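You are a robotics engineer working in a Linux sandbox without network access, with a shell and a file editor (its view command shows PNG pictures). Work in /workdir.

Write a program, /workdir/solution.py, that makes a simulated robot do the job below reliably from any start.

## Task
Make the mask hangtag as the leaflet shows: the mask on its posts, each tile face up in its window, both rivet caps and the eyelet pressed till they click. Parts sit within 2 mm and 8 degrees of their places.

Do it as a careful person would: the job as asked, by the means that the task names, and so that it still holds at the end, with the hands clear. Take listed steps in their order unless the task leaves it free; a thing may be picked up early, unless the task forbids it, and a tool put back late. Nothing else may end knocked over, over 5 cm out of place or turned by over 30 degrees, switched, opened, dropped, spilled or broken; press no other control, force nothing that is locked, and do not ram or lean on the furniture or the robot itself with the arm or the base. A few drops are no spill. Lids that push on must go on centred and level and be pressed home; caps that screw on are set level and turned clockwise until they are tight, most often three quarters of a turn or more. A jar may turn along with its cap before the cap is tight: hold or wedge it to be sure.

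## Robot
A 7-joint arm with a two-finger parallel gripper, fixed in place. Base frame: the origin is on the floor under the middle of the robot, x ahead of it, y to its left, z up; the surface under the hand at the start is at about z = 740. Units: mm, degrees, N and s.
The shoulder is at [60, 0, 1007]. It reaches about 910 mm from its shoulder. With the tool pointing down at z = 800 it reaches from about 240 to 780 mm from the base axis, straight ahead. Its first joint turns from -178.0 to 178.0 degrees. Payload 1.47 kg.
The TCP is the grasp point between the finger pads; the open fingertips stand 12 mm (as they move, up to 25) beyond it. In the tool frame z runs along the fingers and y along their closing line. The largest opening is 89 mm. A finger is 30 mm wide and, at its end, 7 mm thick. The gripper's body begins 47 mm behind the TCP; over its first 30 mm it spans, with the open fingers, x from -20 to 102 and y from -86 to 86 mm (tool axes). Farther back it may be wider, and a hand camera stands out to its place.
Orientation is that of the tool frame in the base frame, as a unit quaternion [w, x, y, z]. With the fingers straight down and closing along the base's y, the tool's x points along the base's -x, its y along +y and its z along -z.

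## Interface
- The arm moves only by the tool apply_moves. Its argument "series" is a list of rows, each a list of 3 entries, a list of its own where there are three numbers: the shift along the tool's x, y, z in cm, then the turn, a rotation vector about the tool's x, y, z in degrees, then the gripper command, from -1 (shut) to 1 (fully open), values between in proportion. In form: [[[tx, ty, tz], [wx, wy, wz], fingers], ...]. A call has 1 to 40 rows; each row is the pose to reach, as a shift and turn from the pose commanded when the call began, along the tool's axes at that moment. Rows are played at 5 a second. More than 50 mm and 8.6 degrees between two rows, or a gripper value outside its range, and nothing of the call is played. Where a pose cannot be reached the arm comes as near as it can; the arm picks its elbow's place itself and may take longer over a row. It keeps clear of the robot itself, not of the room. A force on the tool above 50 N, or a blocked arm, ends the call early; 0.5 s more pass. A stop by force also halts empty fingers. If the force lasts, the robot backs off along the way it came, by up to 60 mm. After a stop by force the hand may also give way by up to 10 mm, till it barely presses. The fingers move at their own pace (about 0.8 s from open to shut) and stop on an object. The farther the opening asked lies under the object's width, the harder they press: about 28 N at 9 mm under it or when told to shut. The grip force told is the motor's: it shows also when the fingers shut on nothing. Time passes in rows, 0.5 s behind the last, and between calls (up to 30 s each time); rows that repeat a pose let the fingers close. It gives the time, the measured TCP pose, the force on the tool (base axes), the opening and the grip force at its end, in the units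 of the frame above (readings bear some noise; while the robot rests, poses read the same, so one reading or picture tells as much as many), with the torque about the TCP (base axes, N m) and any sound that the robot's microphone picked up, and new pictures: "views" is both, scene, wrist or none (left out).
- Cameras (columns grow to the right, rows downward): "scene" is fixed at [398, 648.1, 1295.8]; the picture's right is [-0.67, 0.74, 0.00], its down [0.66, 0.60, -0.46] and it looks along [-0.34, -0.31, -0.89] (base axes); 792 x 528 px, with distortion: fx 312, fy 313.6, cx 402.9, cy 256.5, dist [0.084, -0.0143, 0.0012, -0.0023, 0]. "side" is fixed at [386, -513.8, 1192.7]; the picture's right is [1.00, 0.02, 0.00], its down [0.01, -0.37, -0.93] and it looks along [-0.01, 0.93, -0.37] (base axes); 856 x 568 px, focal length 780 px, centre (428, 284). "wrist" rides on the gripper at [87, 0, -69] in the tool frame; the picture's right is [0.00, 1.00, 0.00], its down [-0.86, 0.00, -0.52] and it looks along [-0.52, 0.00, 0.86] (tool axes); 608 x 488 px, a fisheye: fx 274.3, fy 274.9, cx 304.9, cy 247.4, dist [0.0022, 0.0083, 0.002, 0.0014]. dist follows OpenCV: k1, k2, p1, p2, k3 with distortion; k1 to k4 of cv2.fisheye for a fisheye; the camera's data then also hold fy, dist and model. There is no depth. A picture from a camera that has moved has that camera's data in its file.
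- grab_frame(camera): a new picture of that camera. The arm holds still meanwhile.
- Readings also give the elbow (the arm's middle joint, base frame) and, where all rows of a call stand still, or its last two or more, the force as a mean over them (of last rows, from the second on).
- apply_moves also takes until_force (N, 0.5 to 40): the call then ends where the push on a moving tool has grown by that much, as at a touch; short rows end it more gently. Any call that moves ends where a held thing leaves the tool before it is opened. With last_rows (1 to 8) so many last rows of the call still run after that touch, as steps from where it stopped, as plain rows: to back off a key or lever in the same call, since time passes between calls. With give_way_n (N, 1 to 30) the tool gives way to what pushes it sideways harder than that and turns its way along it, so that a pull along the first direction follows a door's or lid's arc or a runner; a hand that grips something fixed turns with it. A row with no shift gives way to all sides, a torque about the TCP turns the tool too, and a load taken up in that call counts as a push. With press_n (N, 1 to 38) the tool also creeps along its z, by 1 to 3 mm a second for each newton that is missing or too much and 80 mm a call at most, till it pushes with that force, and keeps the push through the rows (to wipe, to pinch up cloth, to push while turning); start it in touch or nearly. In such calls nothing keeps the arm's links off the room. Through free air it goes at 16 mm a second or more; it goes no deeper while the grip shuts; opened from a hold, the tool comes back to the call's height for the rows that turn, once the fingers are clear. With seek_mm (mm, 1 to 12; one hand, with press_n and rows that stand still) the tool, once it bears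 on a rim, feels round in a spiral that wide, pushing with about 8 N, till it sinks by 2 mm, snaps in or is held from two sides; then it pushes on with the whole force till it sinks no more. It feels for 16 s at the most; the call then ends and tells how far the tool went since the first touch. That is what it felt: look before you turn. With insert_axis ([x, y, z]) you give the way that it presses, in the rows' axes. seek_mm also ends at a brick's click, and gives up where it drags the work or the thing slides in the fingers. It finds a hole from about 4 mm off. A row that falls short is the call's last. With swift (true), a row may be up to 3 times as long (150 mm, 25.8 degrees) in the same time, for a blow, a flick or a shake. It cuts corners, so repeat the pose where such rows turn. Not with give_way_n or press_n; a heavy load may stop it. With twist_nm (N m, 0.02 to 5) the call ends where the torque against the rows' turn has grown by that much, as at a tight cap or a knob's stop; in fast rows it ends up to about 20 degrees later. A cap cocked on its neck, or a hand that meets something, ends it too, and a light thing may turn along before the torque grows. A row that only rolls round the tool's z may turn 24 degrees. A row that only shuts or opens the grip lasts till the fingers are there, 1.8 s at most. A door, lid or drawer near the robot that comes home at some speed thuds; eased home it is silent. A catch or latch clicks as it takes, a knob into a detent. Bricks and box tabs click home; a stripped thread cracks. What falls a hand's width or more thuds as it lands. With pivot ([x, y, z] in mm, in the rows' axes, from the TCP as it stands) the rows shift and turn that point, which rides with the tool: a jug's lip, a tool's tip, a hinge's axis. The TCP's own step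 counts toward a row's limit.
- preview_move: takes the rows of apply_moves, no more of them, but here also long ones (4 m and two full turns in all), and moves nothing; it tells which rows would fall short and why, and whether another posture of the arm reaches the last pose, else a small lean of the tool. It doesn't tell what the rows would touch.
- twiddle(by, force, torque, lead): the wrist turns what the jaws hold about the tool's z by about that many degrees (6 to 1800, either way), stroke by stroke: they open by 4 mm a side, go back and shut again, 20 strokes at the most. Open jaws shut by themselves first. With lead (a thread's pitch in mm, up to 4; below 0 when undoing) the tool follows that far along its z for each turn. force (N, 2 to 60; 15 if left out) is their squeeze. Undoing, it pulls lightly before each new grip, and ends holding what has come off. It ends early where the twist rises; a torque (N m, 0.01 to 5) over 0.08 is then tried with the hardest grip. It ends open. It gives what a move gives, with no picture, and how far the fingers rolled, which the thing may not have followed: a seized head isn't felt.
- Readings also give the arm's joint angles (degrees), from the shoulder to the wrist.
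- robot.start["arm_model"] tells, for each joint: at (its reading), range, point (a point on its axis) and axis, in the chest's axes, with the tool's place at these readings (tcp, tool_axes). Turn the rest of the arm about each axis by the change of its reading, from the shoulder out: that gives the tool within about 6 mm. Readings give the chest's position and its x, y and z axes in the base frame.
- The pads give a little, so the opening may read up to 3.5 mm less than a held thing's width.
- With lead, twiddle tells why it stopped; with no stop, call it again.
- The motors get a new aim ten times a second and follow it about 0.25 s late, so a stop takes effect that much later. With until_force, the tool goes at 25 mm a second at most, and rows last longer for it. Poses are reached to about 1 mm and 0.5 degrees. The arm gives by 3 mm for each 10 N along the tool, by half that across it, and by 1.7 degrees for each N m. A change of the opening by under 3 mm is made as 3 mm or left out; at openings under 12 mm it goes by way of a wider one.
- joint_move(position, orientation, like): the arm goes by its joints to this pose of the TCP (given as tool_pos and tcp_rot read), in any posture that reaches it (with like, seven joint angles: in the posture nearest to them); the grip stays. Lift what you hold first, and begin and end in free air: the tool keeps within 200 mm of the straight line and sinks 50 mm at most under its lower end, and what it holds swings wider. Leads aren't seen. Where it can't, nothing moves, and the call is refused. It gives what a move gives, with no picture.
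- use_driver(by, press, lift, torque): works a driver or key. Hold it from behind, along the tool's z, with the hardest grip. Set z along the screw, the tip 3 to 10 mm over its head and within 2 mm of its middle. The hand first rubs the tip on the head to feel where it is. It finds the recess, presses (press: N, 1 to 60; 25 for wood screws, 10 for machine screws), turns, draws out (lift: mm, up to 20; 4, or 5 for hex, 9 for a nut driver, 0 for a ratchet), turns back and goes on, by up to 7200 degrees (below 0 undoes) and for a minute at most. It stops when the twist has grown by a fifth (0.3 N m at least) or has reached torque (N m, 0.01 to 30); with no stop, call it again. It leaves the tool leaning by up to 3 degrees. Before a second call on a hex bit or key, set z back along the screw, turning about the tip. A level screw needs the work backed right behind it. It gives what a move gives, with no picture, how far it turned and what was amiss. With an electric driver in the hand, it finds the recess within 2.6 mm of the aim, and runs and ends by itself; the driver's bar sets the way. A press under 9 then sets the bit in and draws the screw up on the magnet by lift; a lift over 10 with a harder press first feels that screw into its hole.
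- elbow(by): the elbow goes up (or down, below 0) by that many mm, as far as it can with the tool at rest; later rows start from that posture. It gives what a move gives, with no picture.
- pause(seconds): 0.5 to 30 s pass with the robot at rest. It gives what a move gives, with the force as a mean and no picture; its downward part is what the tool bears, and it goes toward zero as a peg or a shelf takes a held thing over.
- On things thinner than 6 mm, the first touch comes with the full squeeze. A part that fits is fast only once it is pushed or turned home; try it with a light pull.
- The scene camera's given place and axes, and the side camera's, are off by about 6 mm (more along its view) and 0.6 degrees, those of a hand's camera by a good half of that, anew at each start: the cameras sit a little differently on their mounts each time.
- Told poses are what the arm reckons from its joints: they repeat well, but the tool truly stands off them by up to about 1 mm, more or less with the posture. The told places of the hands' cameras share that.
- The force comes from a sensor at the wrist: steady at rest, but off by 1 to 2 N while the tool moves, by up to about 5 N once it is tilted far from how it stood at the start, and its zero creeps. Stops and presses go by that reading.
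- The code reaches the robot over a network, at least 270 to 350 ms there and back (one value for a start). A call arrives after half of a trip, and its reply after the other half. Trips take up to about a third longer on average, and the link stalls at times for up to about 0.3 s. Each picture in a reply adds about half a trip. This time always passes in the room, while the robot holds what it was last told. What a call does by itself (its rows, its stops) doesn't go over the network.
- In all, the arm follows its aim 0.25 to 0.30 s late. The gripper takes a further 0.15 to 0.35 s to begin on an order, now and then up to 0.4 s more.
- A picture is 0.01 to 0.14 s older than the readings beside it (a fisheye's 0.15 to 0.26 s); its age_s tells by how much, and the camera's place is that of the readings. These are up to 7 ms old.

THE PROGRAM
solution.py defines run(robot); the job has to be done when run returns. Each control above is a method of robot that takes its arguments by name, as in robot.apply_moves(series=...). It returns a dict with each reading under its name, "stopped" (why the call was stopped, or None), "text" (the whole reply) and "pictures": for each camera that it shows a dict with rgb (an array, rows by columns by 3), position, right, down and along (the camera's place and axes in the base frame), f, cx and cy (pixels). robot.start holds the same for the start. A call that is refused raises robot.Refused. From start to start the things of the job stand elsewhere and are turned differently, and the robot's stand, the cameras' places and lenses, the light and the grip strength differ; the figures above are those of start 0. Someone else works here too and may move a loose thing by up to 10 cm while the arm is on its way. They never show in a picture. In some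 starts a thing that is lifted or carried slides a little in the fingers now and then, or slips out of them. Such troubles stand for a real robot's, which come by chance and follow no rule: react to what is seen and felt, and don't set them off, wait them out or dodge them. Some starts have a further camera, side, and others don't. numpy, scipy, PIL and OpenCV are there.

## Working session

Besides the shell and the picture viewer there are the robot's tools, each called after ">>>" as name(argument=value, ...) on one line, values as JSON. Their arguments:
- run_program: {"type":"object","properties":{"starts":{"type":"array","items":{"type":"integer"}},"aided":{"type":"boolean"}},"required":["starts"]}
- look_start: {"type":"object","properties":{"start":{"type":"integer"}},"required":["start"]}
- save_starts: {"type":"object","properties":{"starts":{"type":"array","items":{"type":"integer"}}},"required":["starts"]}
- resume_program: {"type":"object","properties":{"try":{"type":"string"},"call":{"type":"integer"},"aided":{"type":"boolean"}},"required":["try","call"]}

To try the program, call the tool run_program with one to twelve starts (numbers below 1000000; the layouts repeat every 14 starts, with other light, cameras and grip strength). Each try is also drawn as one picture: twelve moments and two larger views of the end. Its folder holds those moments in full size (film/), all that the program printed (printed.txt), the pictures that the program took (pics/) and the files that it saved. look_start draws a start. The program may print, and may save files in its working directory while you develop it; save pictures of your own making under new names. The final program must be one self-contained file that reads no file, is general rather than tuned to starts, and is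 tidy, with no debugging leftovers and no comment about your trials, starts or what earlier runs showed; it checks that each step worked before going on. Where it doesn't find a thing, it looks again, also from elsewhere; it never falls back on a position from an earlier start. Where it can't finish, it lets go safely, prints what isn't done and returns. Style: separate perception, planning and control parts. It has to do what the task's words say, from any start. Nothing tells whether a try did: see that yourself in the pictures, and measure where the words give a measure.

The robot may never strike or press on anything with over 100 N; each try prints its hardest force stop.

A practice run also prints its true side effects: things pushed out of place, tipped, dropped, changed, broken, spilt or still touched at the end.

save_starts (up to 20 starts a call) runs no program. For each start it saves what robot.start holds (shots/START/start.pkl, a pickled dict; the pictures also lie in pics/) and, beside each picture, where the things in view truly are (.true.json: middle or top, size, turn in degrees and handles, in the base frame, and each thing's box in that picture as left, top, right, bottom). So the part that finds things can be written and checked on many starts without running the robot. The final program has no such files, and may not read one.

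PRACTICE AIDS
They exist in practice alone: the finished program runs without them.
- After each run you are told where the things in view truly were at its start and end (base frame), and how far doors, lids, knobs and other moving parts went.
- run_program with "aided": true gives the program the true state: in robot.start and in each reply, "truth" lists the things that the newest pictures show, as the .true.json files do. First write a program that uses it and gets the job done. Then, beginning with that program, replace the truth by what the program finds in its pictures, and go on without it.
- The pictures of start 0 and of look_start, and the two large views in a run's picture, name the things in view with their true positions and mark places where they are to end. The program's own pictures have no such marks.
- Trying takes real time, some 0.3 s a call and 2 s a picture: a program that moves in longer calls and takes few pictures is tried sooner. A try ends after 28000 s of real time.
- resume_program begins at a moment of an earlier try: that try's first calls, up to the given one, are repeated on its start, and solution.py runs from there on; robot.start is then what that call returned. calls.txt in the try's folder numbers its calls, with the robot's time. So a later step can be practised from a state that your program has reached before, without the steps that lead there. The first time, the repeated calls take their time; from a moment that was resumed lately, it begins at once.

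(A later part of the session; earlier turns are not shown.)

View /workdir/v/sides.png

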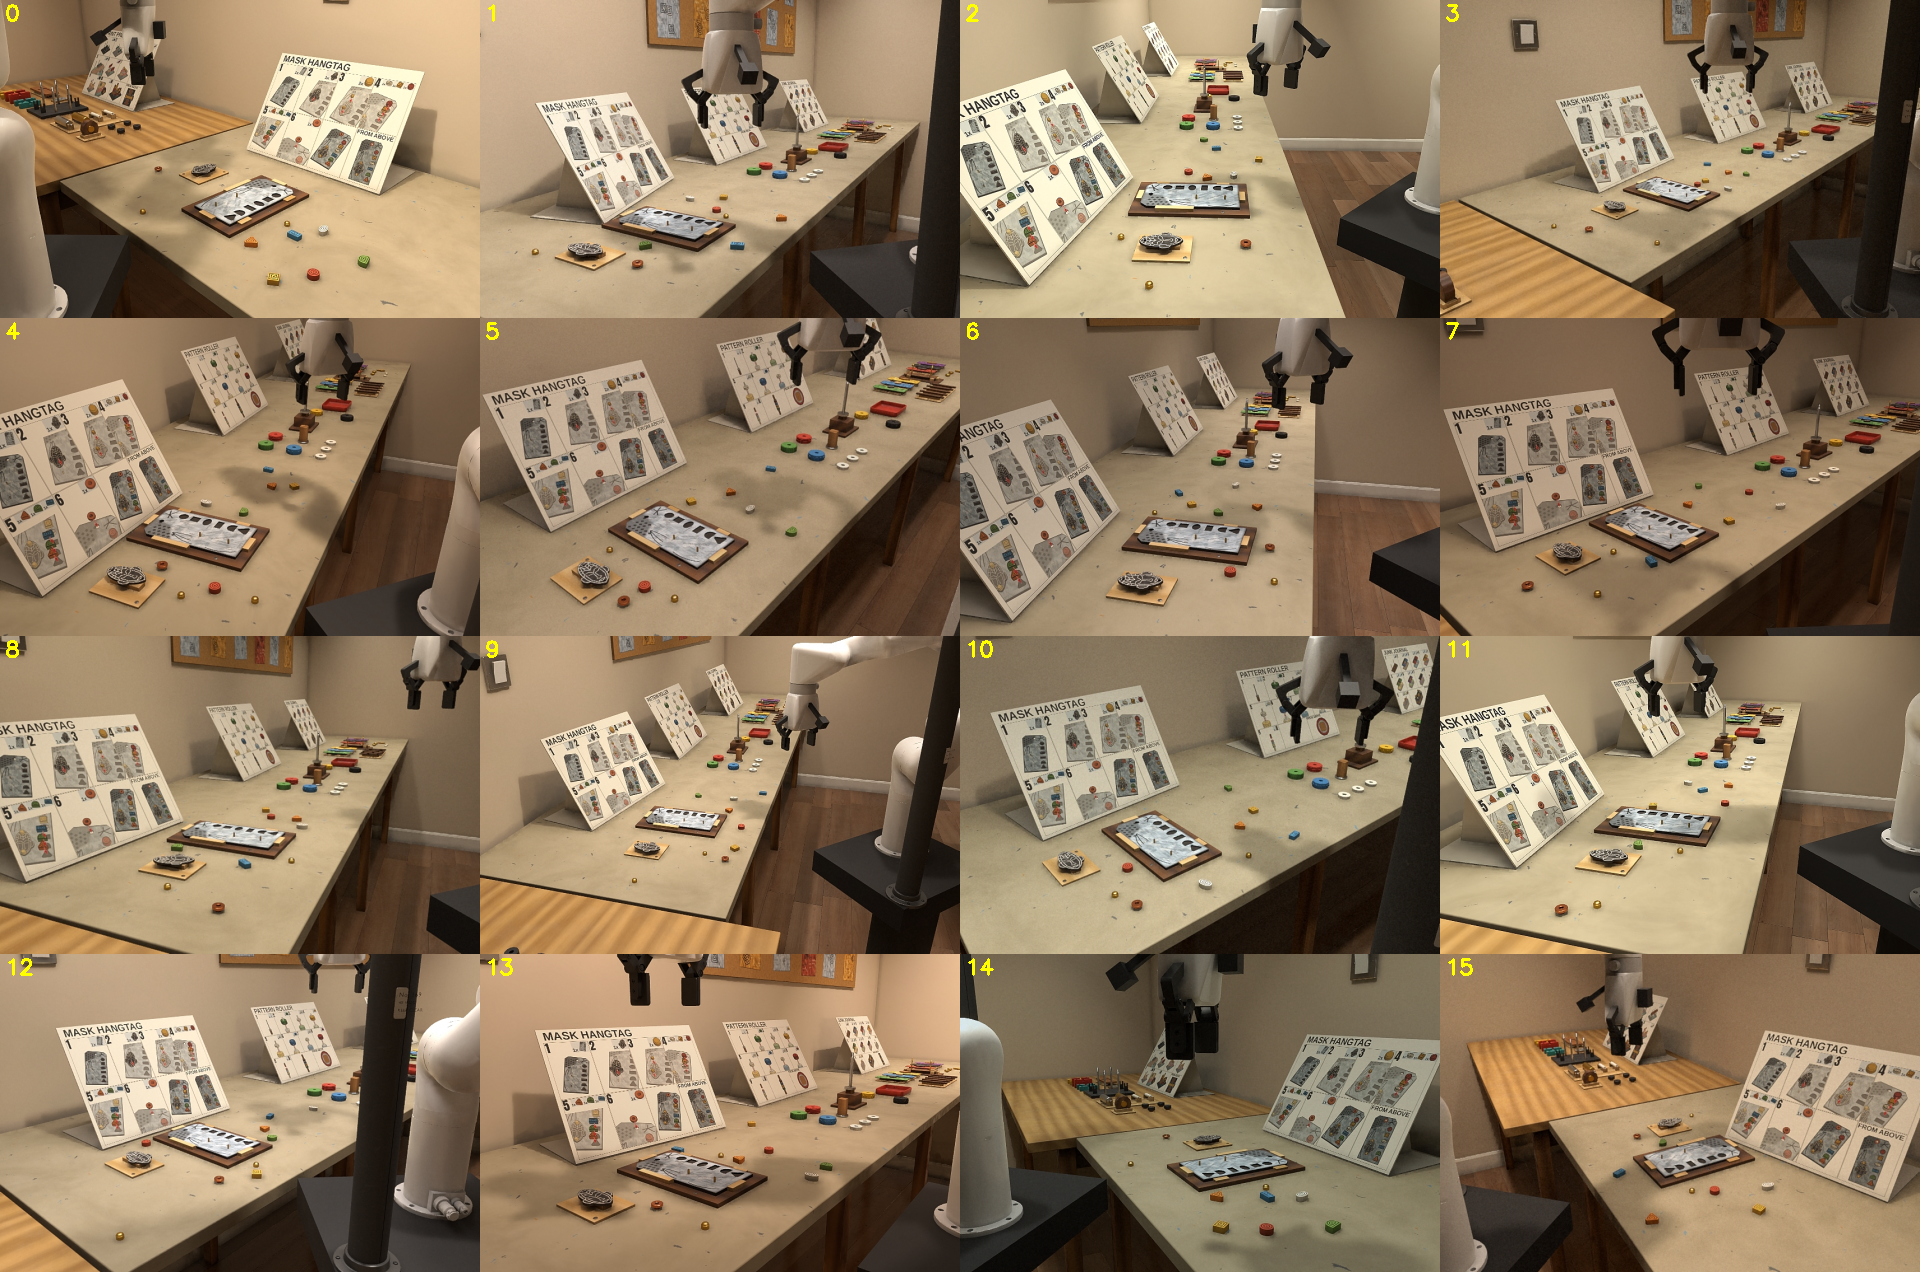

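View /workdir/v/leaf.png

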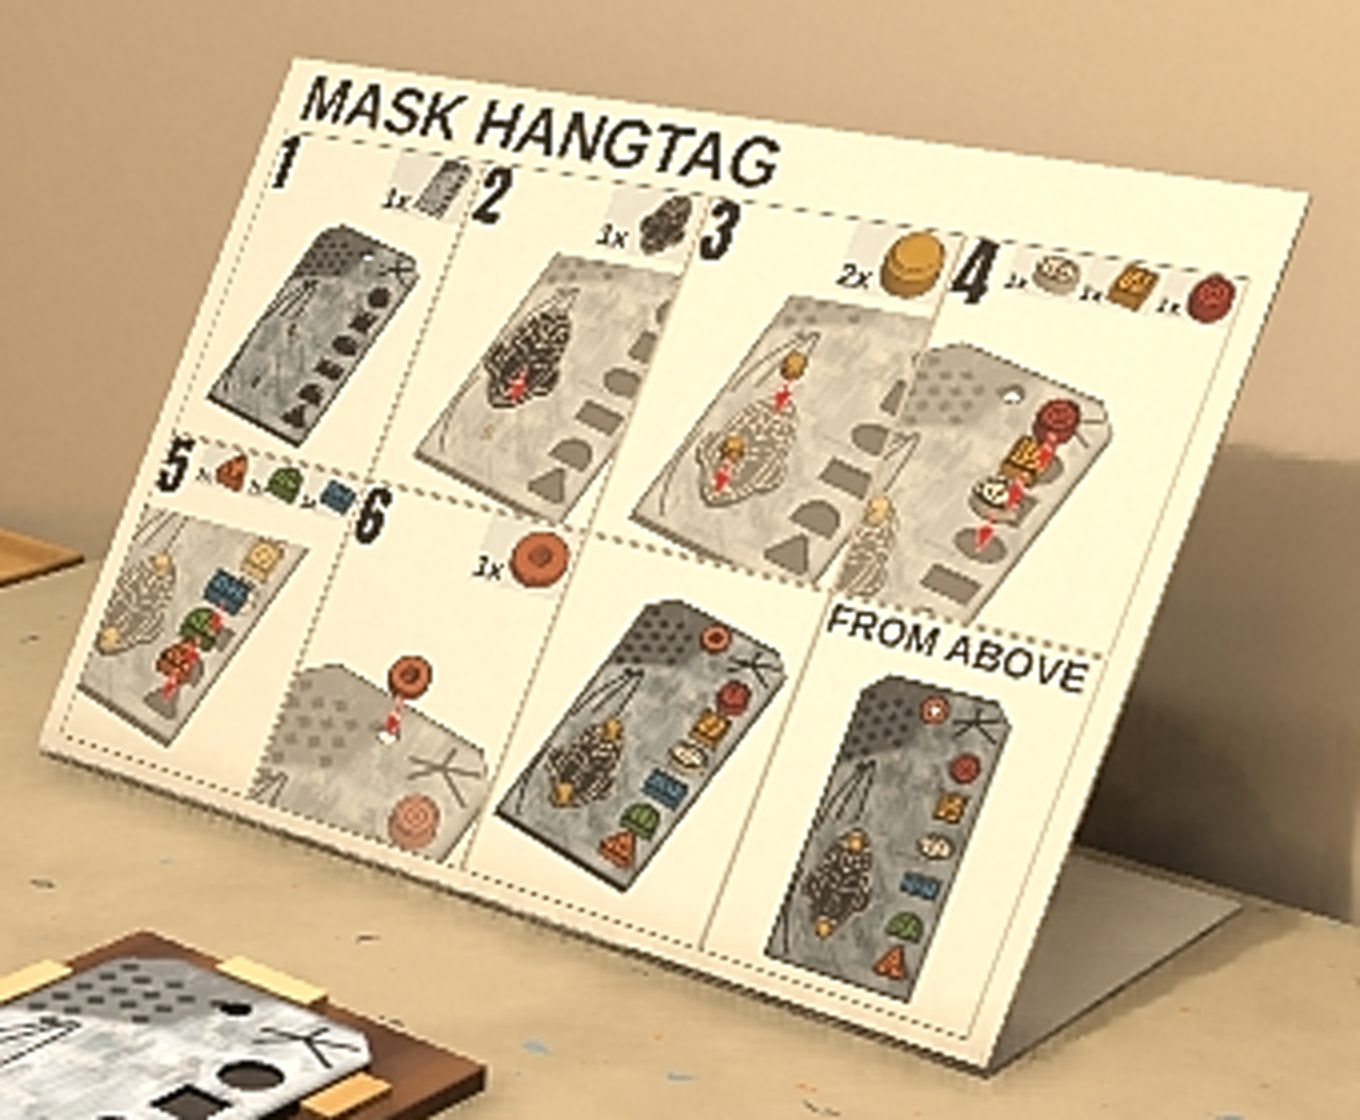

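```bash
cd /workdir; mkdir -p dev; cat > dev/base.py <<'EOF'
import numpy as np, cv2, pickle, json, math
from scipy.spatial.transform import Rotation as Rot
def q2R(q): return Rot.from_quat([q[1],q[2],q[3],q[0]]).as_matrix()
def R2q(R):
    q=Rot.from_matrix(R).as_quat(); return [float(q[3]),float(q[0]),float(q[1]),float(q[2])]
def down(yaw,pitch=0.0):
    c,s=math.cos(math.radians(yaw)),math.sin(math.radians(yaw))
    R=np.array([[-c,-s,0],[-s,c,0],[0,0,-1.0]])
    return R@Rot.from_rotvec([0,math.radians(pitch),0]).as_matrix()
class Arm:
    def __init__(s,robot):
        s.r=robot; s.last=robot.start; s.g=1.0; s.log=[]
    @property
    def p(s): return np.array(s.last['tool_pos'],float)
    @property
    def R(s): return q2R(s.last['tcp_rot'])
    def rec(s,rep,tag=''):
        s.last=rep
        d={k:v for k,v in rep.items() if k not in('scene','wrist','side')}; d['tag']=tag
        s.log.append(d)
        print(tag,rep.get('time_s'),rep['tool_pos'],rep['tcp_rot'],rep['wrist_force'],rep['width'],rep['joint angles'],rep['stopped'])
        return rep
    def go(s,p,R=None,g=None,views='none',step=40,hold=1,tag='',**kw):
        R=s.R if R is None else R
        if g is not None: s.g=g
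        d=s.R.T@(np.array(p,float)-s.p); w=Rot.from_matrix(s.R.T@R).as_rotvec(degrees=True)
        n=max(1,int(math.ceil(max(np.linalg.norm(d)/step,np.linalg.norm(w)/8))))
        rows=[[list(map(float,d*k/n/10)),list(map(float,w*k/n)),s.g] for k in range(1,n+1)]
        rows+=[rows[-1]]*hold
        return s.rec(s.r.apply_moves(series=rows,views=views,**kw),tag)
    def save(s,name='log.pkl'):
        pickle.dump(s.log,open(name,'wb'))
def truth(rep,name):
    return [t for t in rep['truth'] if t['name']==name]
EOF
cat > dev/e1.py <<'EOF'
def run(robot):
    a=Arm(robot)
    T=robot.start['truth']
    print(T if not isinstance(T,list) else T[:2])
    if isinstance(T,dict): T=T['things']
    g=lambda n:[t for t in T if t['name']==n]
    tag=g('jumbo hangtag')[0]; c=np.array(tag['centre'])
    r=a.go([c[0],c[1],950],down(0),views='wrist',tag='over',hold=2)
    print(r['text'])
    print(r.keys())
    a.go([c[0]-30,c[1]-30,900],down(45),views='wrist',tag='tag45',hold=2)
    for dy in(-60,0,50):
        p=c+np.array([.707,.707,0])*dy
        a.go([p[0],p[1],810],down(45),views='wrist',tag='tagclose',hold=2)
    for yaw in (0,-45,-90,-135):
        a.go([c[0]-20,c[1]-20,830],down(yaw),views='wrist',tag='tagyaw',hold=2)
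    a.go([c[0]-20,c[1]-20,880],down(-45))
    m=np.array(g('chipboard mask')[0]['centre'])
    a.go([m[0],m[1],880],down(45))
    a.go([m[0],m[1],800],down(45),views='wrist',tag='mask',hold=2)
    a.go([m[0],m[1],800],down(-45),views='wrist',tag='mask',hold=2)
    for t in T:
        if 'tile' in t['name'] or t['name'] in('rivet cap','eyelet'):
            p=t['centre']
            az=math.degrees(math.atan2(p[1],p[0]))
            a.go([p[0],p[1],820],down(az-50))
            a.go([p[0],p[1],785],down(az-50),views='wrist',tag=t['name'],hold=2)
            a.go([p[0],p[1],820],down(az-50))
    a.save()
EOF
cat dev/base.py dev/e1.py > solution.py
```

```text
(no output)
```

>>> run_program(starts=[0], aided=true)

```text
start 0: the program ran to its end; ended at 82 s after 40 calls; force stops 0; side effects: none; picture: runs/002_start0/film.png
truly, at the start (base frame, mm): chipboard mask middle [283.0, 509.0, 756.0], turned -45.0 degrees; round tile middle [500.0, 92.0, 745.0], turned 174.0 degrees; square tile middle [433.0, 79.0, 745.0], turned 79.0 degrees; oval tile middle [539.0, 231.0, 745.0], turned 63.0 degrees; oblong tile middle [481.0, 213.0, 745.0], turned 136.0 degrees; arched tile middle [592.0, 131.0, 745.0], turned 61.0 degrees; triangular tile middle [396.0, 187.0, 745.0], turned 113.0 degrees; rivet cap middle [472.0, 259.0, 745.0], turned -121.0 degrees; rivet cap middle [171.0, 306.0, 745.0], turned 133.0 degrees; eyelet middle [162.0, 531.0, 745.0], turned 36.0 degrees; jumbo hangtag middle [392.0, 350.0, 757.0], turned -45.0 degrees
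truly, at the end (base frame, mm): chipboard mask middle [283.0, 509.0, 756.0], turned -45.0 degrees; round tile middle [500.0, 92.0, 745.0], turned 174.0 degrees; square tile middle [433.0, 79.0, 745.0], turned 79.0 degrees; oval tile middle [539.0, 231.0, 745.0], turned 63.0 degrees; oblong tile middle [481.0, 213.0, 745.0], turned 136.0 degrees; arched tile middle [592.0, 131.0, 745.0], turned 61.0 degrees; triangular tile middle [396.0, 187.0, 745.0], turned 113.0 degrees; rivet cap middle [472.0, 259.0, 745.0], turned -121.0 degrees; rivet cap middle [171.0, 306.0, 745.0], turned 133.0 degrees; eyelet middle [162.0, 531.0, 745.0], turned 36.0 degrees; jumbo hangtag middle [392.0, 350.0, 757.0], turned -45.0 degrees; knurled nut middle [-14.0, 834.0, 748.0], turned -45.0 degrees; wooden hand grip middle [-98.0, 791.0, 771.0], turned 47.0 degrees; knurled nut middle [28.0, 877.0, 748.0], turned -45.0 degrees; knurled nut middle [-57.0, 877.0, 748.0], turned -45.0 degrees; knurled nut middle [-15.0, 919.0, 748.0], turned -45.0 degrees
 88.8 [-25.8, 38.9, 58.6, 110.5, -40.8, 54.7, -100.5] None
 53.4 [481.1, 212.7, 820.5] [0.002, 0.227, 0.974, -0.003] [-0.2, 0.1, -0.2] 88.8 [-36.6, 31.2, 66.6, 124.8, -39.4, 49.2, -98.9] None
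oblong tile 54.9 [480.7, 213.2, 784.6] [-0.003, 0.227, 0.974, 0.0] [-0.2, 0.2, -0.3] 88.8 [-32.0, 34.9, 60.5, 125.0, -44.0, 45.6, -96.2] None
 56.3 [480.9, 213.4, 819.8] [0.004, 0.222, 0.975, 0.001] [0.0, 0.0, 0.0] 88.8 [-36.7, 30.8, 66.4, 125.3, -39.3, 48.3, -99.5] None
 58.2 [592.1, 129.5, 819.6] [-0.003, 0.324, 0.946, -0.001] [0.0, 0.0, 0.0] 88.8 [-33.5, 39.9, 55.0, 106.3, -39.4, 55.7, -103.0] None
arched tile 59.7 [591.6, 131.6, 785.1] [-0.001, 0.323, 0.946, 0.003] [0.0, 0.0, 0.0] 88.8 [-32.2, 43.5, 52.7, 107.3, -43.6, 51.9, -100.4] None
 61.2 [591.9, 131.9, 820.1] [0.002, 0.319, 0.948, -0.003] [0.0, -0.1, -0.3] 88.8 [-33.6, 40.0, 55.6, 106.6, -40.5, 55.7, -102.5] None
 63.5 [395.9, 186.6, 820.2] [0.0, 0.215, 0.977, 0.002] [0.2, 0.0, 0.4] 88.8 [-64.4, 20.5, 91.7, 144.2, -31.9, 40.8, -102.7] None
triangular tile 64.9 [395.8, 187.4, 784.7] [0.001, 0.215, 0.977, -0.001] [0.4, -0.2, -0.1] 88.8 [-48.0, 20.2, 73.8, 144.6, -35.7, 34.9, -100.0] None
 66.4 [396.7, 187.1, 820.4] [0.001, 0.215, 0.977, -0.001] [-0.1, -0.1, 0.0] 88.8 [-64.0, 18.2, 91.5, 144.2, -29.3, 40.1, -104.4] None
 68.1 [472.5, 259.4, 819.4] [-0.001, 0.184, 0.983, 0.002] [0.0, -0.5, 0.1] 88.8 [-25.7, 30.6, 61.1, 121.8, -36.2, 48.4, -101.4] None
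rivet cap 69.5 [471.2, 258.1, 785.2] [-0.003, 0.184, 0.983, -0.001] [-0.2, -0.5, 0.4] 88.8 [-21.7, 34.1, 55.9, 122.1, -40.6, 45.3, -98.6] None
 70.9 [472.4, 259.3, 820.2] [0.003, 0.183, 0.983, -0.001] [0.2, -0.2, -0.3] 88.8 [-25.2, 30.0, 60.7, 122.0, -36.2, 48.1, -101.2] None
 73.6 [170.6, 306.5, 820.7] [0.001, -0.094, 0.996, 0.001] [0.3, -0.2, 0.2] 88.8 [-49.9, 24.5, 115.9, 155.5, -34.7, 41.0, -95.1] None
rivet cap 75.0 [171.5, 306.0, 785.6] [-0.002, -0.094, 0.996, -0.001] [0.1, -0.2, 0.0] 88.8 [-39.4, 15.8, 103.9, 156.8, -30.4, 31.0, -99.0] None
 76.5 [170.7, 305.8, 819.6] [0.001, -0.094, 0.996, 0.002] [0.1, -0.4, 0.1] 88.8 [-50.1, 24.2, 116.0, 155.7, -34.4, 40.6, -95.3] None
 78.8 [161.9, 531.0, 819.3] [-0.002, -0.2, 0.98, 0.0] [-0.4, -0.1, -0.1] 88.8 [32.8, 36.8, 52.7, 108.8, -36.3, 53.0, -100.0] None
eyelet 80.3 [162.0, 530.8, 785.3] [0.001, -0.2, 0.98, -0.002] [0.1, -0.2, 0.2] 88.8 [35.3, 40.0, 49.2, 109.2, -39.9, 49.7, -97.7] None
 81.8 [162.6, 531.3, 820.4] [-0.001, -0.2, 0.98, 0.001] [0.2, 0.1, 0.3] 88.8 [32.7, 36.6, 52.6, 108.8, -36.2, 52.9, -100.1] None
```

```bash
cd /workdir; ls runs/002_start0 runs/002_start0/pics | head -70; head -c 5000 runs/002_start0/printed.txt; head -5 runs/002_start0/calls.txt
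```

```text
runs/002_start0:
calls.txt
film
film.png
log.pkl
pics
printed.txt
solution.py

runs/002_start0/pics:
000_scene.json
000_scene.png
000_side.json
000_side.png
000_wrist.json
000_wrist.png
001_wrist.json
001_wrist.png
002_wrist.json
002_wrist.png
004_wrist.json
004_wrist.png
005_wrist.json
005_wrist.png
006_wrist.json
006_wrist.png
008_wrist.json
008_wrist.png
009_wrist.json
009_wrist.png
011_wrist.json
011_wrist.png
012_wrist.json
012_wrist.png
017_wrist.json
017_wrist.png
018_wrist.json
018_wrist.png
021_wrist.json
021_wrist.png
025_wrist.json
025_wrist.png
029_wrist.json
029_wrist.png
033_wrist.json
033_wrist.png
036_wrist.json
036_wrist.png
040_wrist.json
040_wrist.png
044_wrist.json
044_wrist.png
048_wrist.json
048_wrist.png
052_wrist.json
052_wrist.png
[{'name': 'chipboard mask', 'centre': [283.0, 509.0, 756.0], 'size': [51.0, 78.0, 4.0], 'yaw': -45.0, 'tilt': 0, 'foot_top_z': [754.0, 758.0]}, {'name': 'round tile', 'centre': [500.0, 92.0, 745.0], 'size': [21.0, 21.0, 11.0], 'yaw': 174.0, 'tilt': 0, 'foot_top_z': [740.0, 751.0]}]
over 2.6 [392.0, 349.4, 950.1] [0.0, -0.002, 1.0, 0.0] [-0.4, -0.2, 0.3] 88.8 [58.9, 3.4, -12.7, 115.9, 0.8, 60.7, -134.3] None
time_s: 2.6
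tool_pos: [392.0, 349.4, 950.1]
tcp_rot: [0.0, -0.002, 1.0, 0.0]
wrist_force: [-0.4, -0.2, 0.3]
mean force: [0.15, -0.3, 0.05]
wrist_torque: [0.02, -0.07, 0.0]
width: 88.8
gripper_force: 0.1
joint angles: [58.9, 3.4, -12.7, 115.9, 0.8, 60.7, -134.3]
elbow: [105.1, 53.0, 1296.1]
joints allow a turn about the tool's z of: [310.0, -40.0]
chest position: [0.0, 0.1, 1007.0]
chest axes: [[1.0, 0.0, 0.0], [0.0, 1.0, 0.0], [0.0, 0.0, 1.0]]
dict_keys(['stopped', 'text', 'time_s', 'tool_pos', 'tcp_rot', 'wrist_force', 'mean force', 'wrist_torque', 'width', 'gripper_force', 'joint angles', 'elbow', "joints allow a turn about the tool's z of", 'chest position', 'chest axes', 'truth', 'pictures'])
tag45 7.1 [361.6, 320.1, 900.0] [0.0, -0.379, 0.926, 0.001] [-0.1, 0.0, -0.1] 88.8 [-38.5, 43.6, 96.4, 126.2, -47.3, 68.4, -142.6] None
tagclose 9.1 [349.6, 307.0, 810.0] [0.0, -0.383, 0.924, 0.001] [-0.2, 0.1, -0.2] 88.8 [-34.0, 45.2, 83.3, 133.8, -57.2, 56.7, -138.0] None
tagclose 10.9 [392.0, 350.6, 809.5] [0.0, -0.383, 0.924, -0.003] [-0.1, -0.1, -0.2] 88.8 [-21.0, 48.3, 75.3, 120.6, -56.7, 60.2, -140.3] None
tagclose 12.7 [427.5, 385.2, 809.8] [-0.002, -0.383, 0.924, 0.002] [-0.2, -0.4, 0.3] 88.8 [-12.3, 52.3, 70.5, 109.0, -56.3, 63.2, -143.3] None
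tagyaw 15.3 [371.6, 330.1, 830.0] [0.002, 0.0, 1.0, 0.001] [0.3, -0.2, 0.0] 88.8 [-27.3, 37.2, 78.3, 127.7, -47.3, 54.1, -99.7] None
tagyaw 17.9 [372.0, 329.8, 830.0] [0.0, 0.383, 0.924, 0.001] [0.1, -0.2, -0.1] 88.8 [-23.4, 28.3, 72.3, 128.7, -37.1, 48.4, -61.6] None
tagyaw 20.5 [372.7, 330.0, 831.1] [0.001, 0.706, 0.708, 0.001] [0.4, 0.2, -0.3] 88.8 [-17.5, 21.2, 65.3, 129.5, -27.9, 44.8, -23.3] None
tagyaw 23.1 [371.8, 330.5, 828.8] [-0.001, 0.923, 0.384, -0.002] [-0.1, -0.1, 0.0] 88.8 [-8.5, 16.5, 55.9, 129.9, -20.1, 42.6, 16.2] None
 27.0 [371.5, 330.2, 880.7] [0.001, 0.385, 0.923, -0.002] [-0.2, -0.2, -0.2] 88.8 [-31.9, 22.9, 82.7, 126.6, -28.7, 54.0, -66.7] None
 30.4 [283.3, 508.4, 879.4] [0.0, -0.382, 0.924, -0.001] [0.0, -0.1, 0.0] 88.8 [9.8, 48.4, 73.9, 100.6, -49.5, 71.0, -127.7] None
mask 32.2 [282.4, 509.4, 800.1] [0.0, -0.382, 0.924, 0.0] [0.0, -0.1, -0.3] 88.8 [13.3, 53.6, 66.1, 103.5, -55.7, 62.9, -124.6] None
mask 36.0 [283.5, 509.3, 800.8] [0.001, 0.381, 0.925, 0.0] [-0.4, -0.4, -0.3] 88.8 [20.1, 44.0, 54.6, 104.6, -43.6, 55.4, -41.2] None
 39.6 [499.5, 91.4, 818.0] [-0.002, 0.339, 0.941, 0.002] [-0.3, 0.1, 0.1] 88.8 [-57.9, 29.4, 71.2, 130.0, -38.9, 47.0, -100.7] None
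round tile 41.1 [500.1, 91.9, 784.2] [0.001, 0.339, 0.941, -0.001] [-0.2, 0.0, -0.1] 88.8 [-51.4, 32.4, 63.4, 130.0, -44.3, 43.5, -97.1] None
 42.5 [499.7, 92.6, 820.7] [0.001, 0.339, 0.941, -0.001] [0.0, -0.4, -0.4] 88.8 [-58.0, 29.1, 71.8, 129.8, -39.1, 47.5, -100.3] None
 44.0 [434.0, 78.4, 819.7] [-0.001, 0.339, 0.941, 0.0] [-0.1, 0.0, -0.3] 88.8 [-81.6, 23.3, 91.7, 144.2, -35.6, 42.4, -102.3] None
square tile 45.5 [432.0, 78.8, 785.0] [-0.002, 0.339, 0.941, 0.001] [0.1, 0.0, -0.2] 88.8 [-68.7, 22.6, 76.8, 145.1, -39.1, 36.2, -100.1] None
 47.0 [433.8, 79.2, 820.4] [0.002, 0.339, 0.941, -0.001] [-0.5, -0.2, 0.1] 88.8 [-82.1, 21.7, 92.5, 144.4, -34.1, 41.7, -103.0] None
 49.0 [538.2, 231.5, 819.6] [-0.003, 0.231, 0.973, -0.001] [-0.3, 0.0, 0.2] 88.8 [-25.9, 39.3, 58.9, 110.4, -41.3, 55.0, -100.2] None
oval tile 50.5 [539.8, 230.8, 785.5] [0.004, 0.232, 0.973, 0.003] [0.0, 0.2, -0.1] 88.8 [-23.6, 42.0, 54.9, 111.4, -45.2, 50.6, -97.9] None
 51.9 [538.6, 230.9, 820.0] [-0.002, 0.232, 0.973, 0.001] [-0.3, 0.1, -0.4] 88.8 [-25.8, 38.9, 58.6, 110.5, -40.8, 54.7, -100.5] None
 53.4 [481.1, 212.7, 820.5] [0.002, 0.227, 0.974, -0.003] [-0.2, 0.1, -0.2] 88.8 [-36.6, 31.2, 66.6, 124.8, -39.4, 49.2, -98.9] None
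oblong tile 54.9 [480.7, 213.2, 784.6] [-0.003, 0.227, 0.974, 0.0] [-0.2, 0.2, -0.3] 88.8 [-32.0, 34.9, 60.5, 125.0, -44.0, 45.6, -96.2] None
 56.3 [480.9, 213.4, 819.8] [0.004, 0.222, 0.975, 0.001] [0.0, 0.0, 0.0] 88.8 [-36.7, 30.8, 66.4, 125.3, -39.3, 48.3, -99.5] None
 58.2 [592.1, 129.5, 819.6] [-0.003, 0.324, 0.946, -0.001] [0.0, 0.0, 0.0] 88.8 [-33.5, 39.9, 55.0, 106.3, -39.4, 55.7, -103.0] None
arched tile 59.7 [591.6, 131.6, 785.1] [-0.001, 0.323, 0.946, 0.003] [0.0, 0.0, 0.0] 88.8 [-32.2, 43.5, 52.7, 107.3, -43.6, 51.9, -100.4] None
 61.2 [591.9, 131.9, 820.1] [0.002, 0.319, 0.948, -0.003] [0.0, -0.1, -0.3] 88.8 [-33.6, 40.0, 55.6, 106.6, -40.5, 55.7, -102.5] None
 63.5 [395.9, 186.6, 820.2] [0.0, 0.215, 0.977, 0.002] [0.2, 0.0, 0.4] 88.8 [-64.4, 20.5, 91.7, 144.2, -31.9, 40.8, -102.7] None
triangular tile 64.9 [395.8, 187.4, 784.7] [0.001, 0.215, 0.977, -0.001] [0.4, -0.1 2.6 s apply_moves
2 7.1 s apply_moves
3 9.1 s apply_moves
4 10.9 s apply_moves
5 12.7 s apply_moves
```

```bash
cd /workdir; python3 -c "
import cv2,numpy as np
P='runs/002_start0/pics/'
ims=[cv2.imread(P+f'{n:03d}_wrist.png') for n in (1,2,4,5,6,12)]
cv2.imwrite('v/a.png',np.vstack([np.hstack(ims[r*3:r*3+3]) for r in range(2)]))
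"
```

```text
(no output)
```

View /workdir/v/a.png

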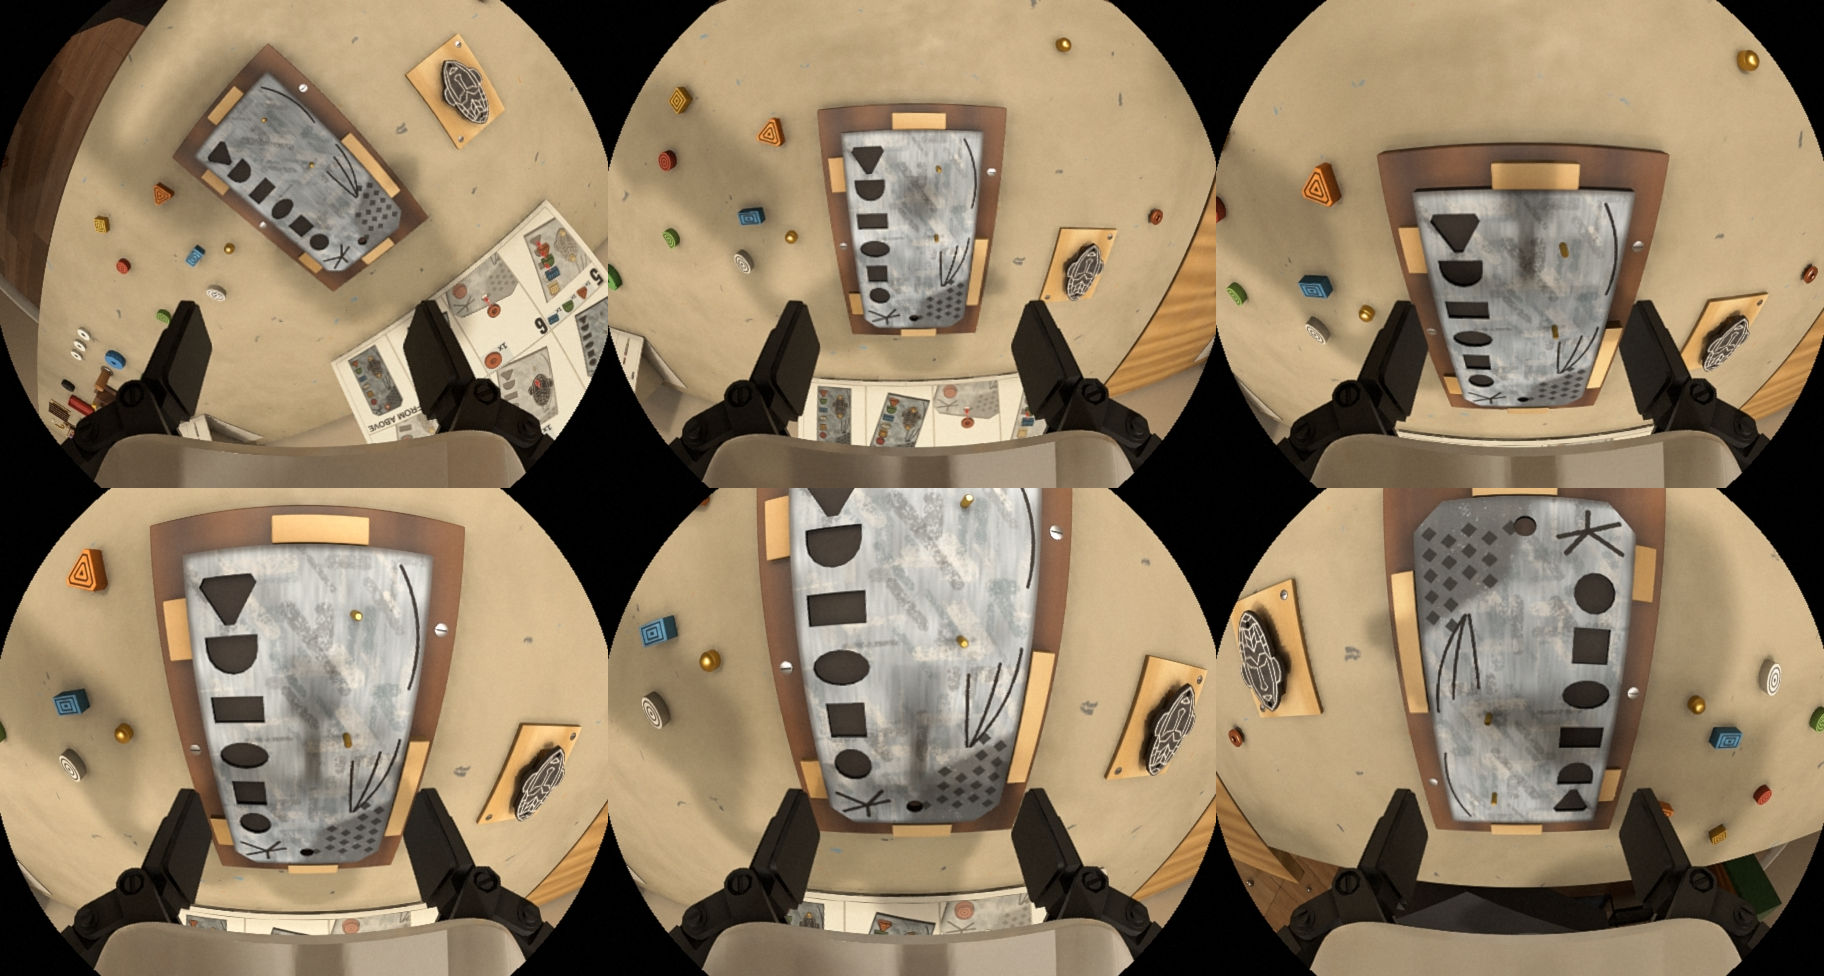

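```bash
cd /workdir; cat > dev/cam.py <<'EOF'
import numpy as np, cv2, pickle, json, math, sys
from scipy.spatial.transform import Rotation as Rot
class Cam:
    def __init__(s,p):
        s.rgb=p.get('rgb'); s.c=np.array(p['position'],float)
        R=np.array([p['right'],p['down'],p['along']],float).T
        u,_,vt=np.linalg.svd(R); s.R=u@vt
        s.fx=p['f']; s.fy=p.get('fy',p['f']); s.cx=p['cx']; s.cy=p['cy']; s.k=np.array(p['dist'],float)
    def proj(s,P):
        q=(np.asarray(P,float)-s.c)@s.R
        r=np.hypot(q[...,0],q[...,1])+1e-12; th=np.arctan2(r,q[...,2]); t2=th*th
        d=th*(1+t2*(s.k[0]+t2*(s.k[1]+t2*(s.k[2]+t2*s.k[3]))))/r
        return np.stack([s.cx+s.fx*q[...,0]*d,s.cy+s.fy*q[...,1]*d],-1)
    def ray(s,uv):
        uv=np.asarray(uv,float); x=(uv[...,0]-s.cx)/s.fx; y=(uv[...,1]-s.cy)/s.fy
        d=np.hypot(x,y)+1e-12; th=d.copy()
        for _ in range(8):
            t2=th*th; th=d/(1+t2*(s.k[0]+t2*(s.k[1]+t2*(s.k[2]+t2*s.k[3]))))
        v=np.stack([np.sin(th)*x/d,np.sin(th)*y/d,np.cos(th)],-1)
        return v@s.R.T
    def hit(s,uv,z):
        v=s.ray(uv); return s.c+v*((z-s.c[2])/v[...,2])[...,None]
    def ortho(s,c,yaw,w,h,res,z,interp=cv2.INTER_CUBIC):
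        a=math.radians(yaw); ex=np.array([math.cos(a),math.sin(a),0]); ey=np.array([-ex[1],ex[0],0])
        X,Y=np.meshgrid((np.arange(int(w/res))-(int(w/res)-1)/2)*res,-(np.arange(int(h/res))-(int(h/res)-1)/2)*res)
        P=np.array([c[0],c[1],z])+X[...,None]*ex+Y[...,None]*ey
        uv=s.proj(P).astype(np.float32)
        return cv2.remap(s.rgb,uv[...,0],uv[...,1],interp)
def load(run):
    return pickle.load(open(f'/workdir/runs/{run}/log.pkl','rb'))
def save(name,im): cv2.imwrite('/workdir/v/'+name,im[...,::-1] if im.ndim==3 else im)
def grid(ims,n):
    h=max(i.shape[0] for i in ims); w=max(i.shape[1] for i in ims)
    out=np.zeros((h*((len(ims)+n-1)//n),w*n,3),np.uint8)
    for k,i in enumerate(ims):
        if i.ndim==2: i=np.dstack([i]*3)
        out[k//n*h:k//n*h+i.shape[0],k%n*w:k%n*w+i.shape[1]]=i
    return out
EOF
python3 -c "
import sys; sys.path.insert(0,'dev')
from cam import *
L=[l for l in load('002_start0') if l['pictures']]
ims=[]
for l in L[9:]:
    c=Cam(l['pictures']['wrist']); 
    if l['tag']=='mask': continue
    p=np.array(l['tool_pos']); p[2]=745
    u,v=c.proj(p).astype(int)
    ims.append(cv2.resize(c.rgb[v-40:v+40,u-40:u+40],None,fx=4.5,fy=4.5,interpolation=cv2.INTER_CUBIC))
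save('a.png',grid(ims,5))
ims=[Cam(l['pictures']['wrist']).ortho([283,509],-45,100,110,0.16,758) for l in L if l['tag']=='mask']
ims.append(Cam(L[8]['pictures']['wrist']).ortho([283,509],-45,100,110,0.16,758))
save('b.png',grid(ims,3))
"
```

```text
(no output)
```

View /workdir/v/a.png

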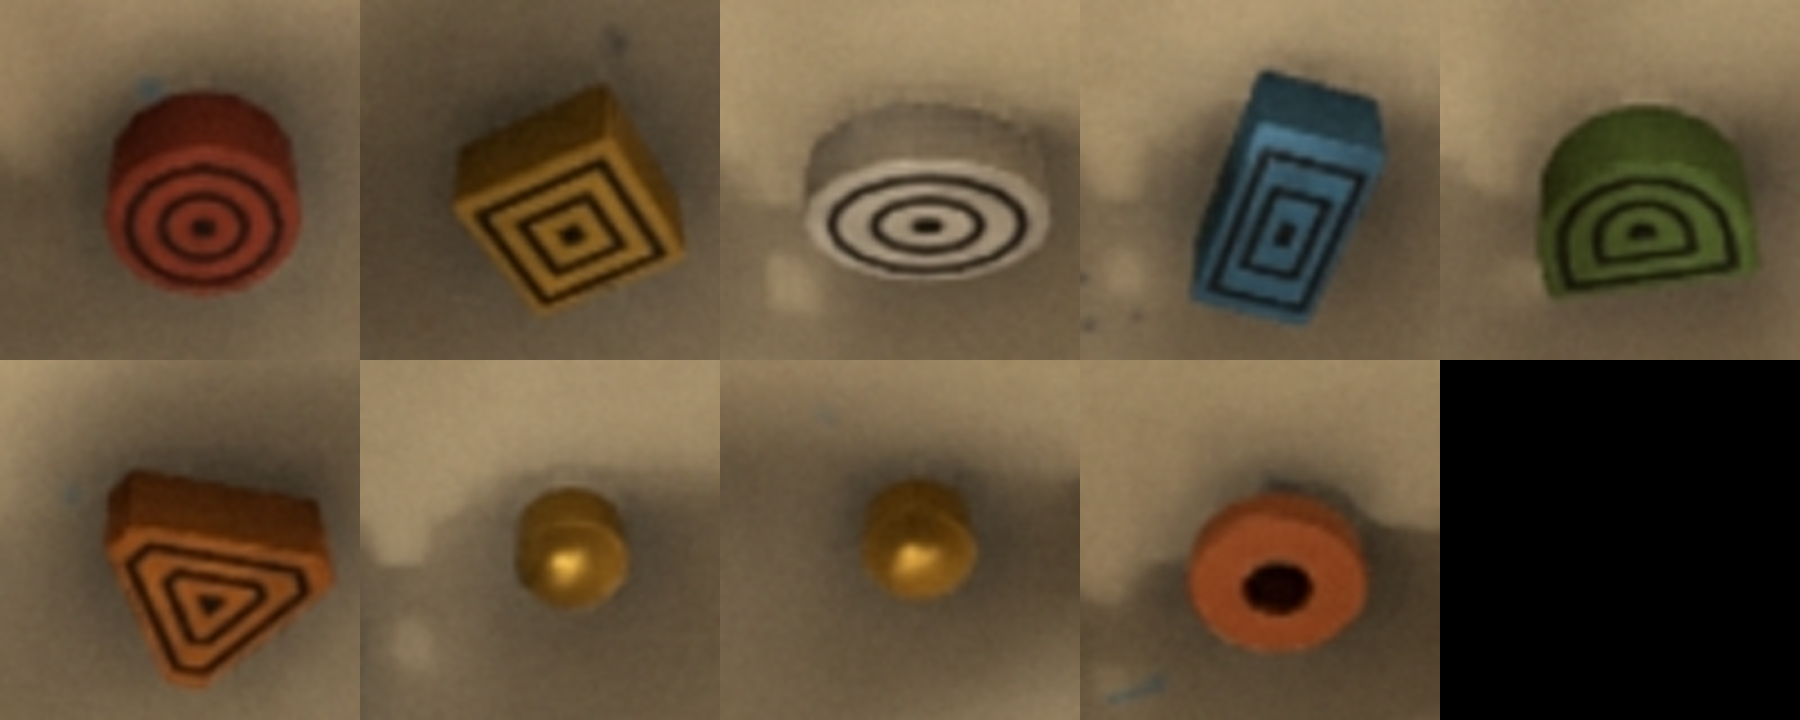

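View /workdir/v/b.png

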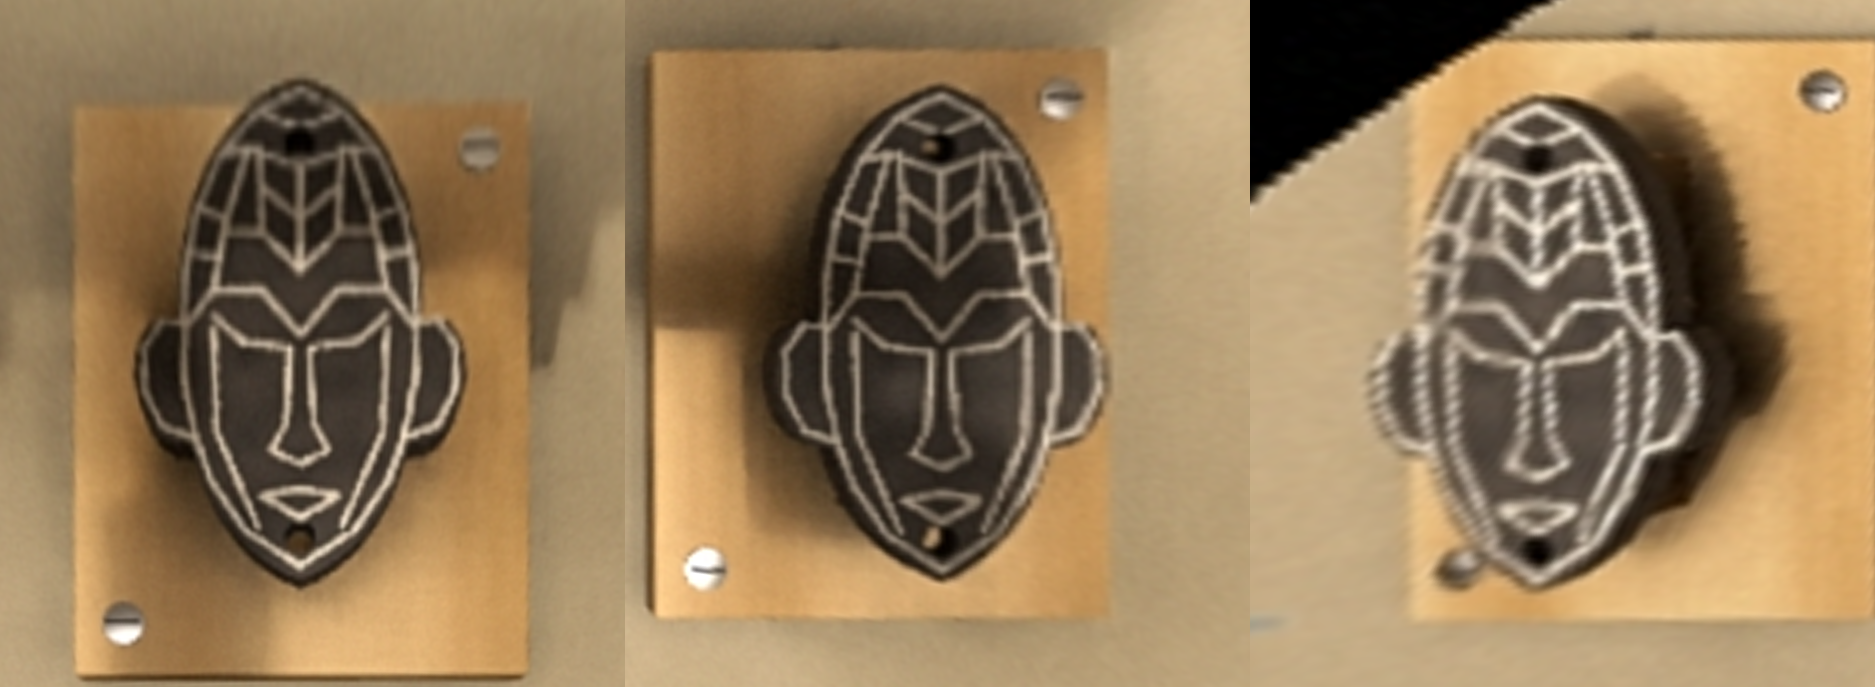

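```bash
cd /workdir; python3 -c "
import sys; sys.path.insert(0,'dev')
from cam import *
L=[l for l in load('002_start0') if l['pictures']]
ims=[Cam(L[k]['pictures']['wrist']).ortho([392,350],-45,150,250,0.25,755) for k in (3,4,8)]
save('b.png',grid(ims,3))
"
```

```text
(no output)
```

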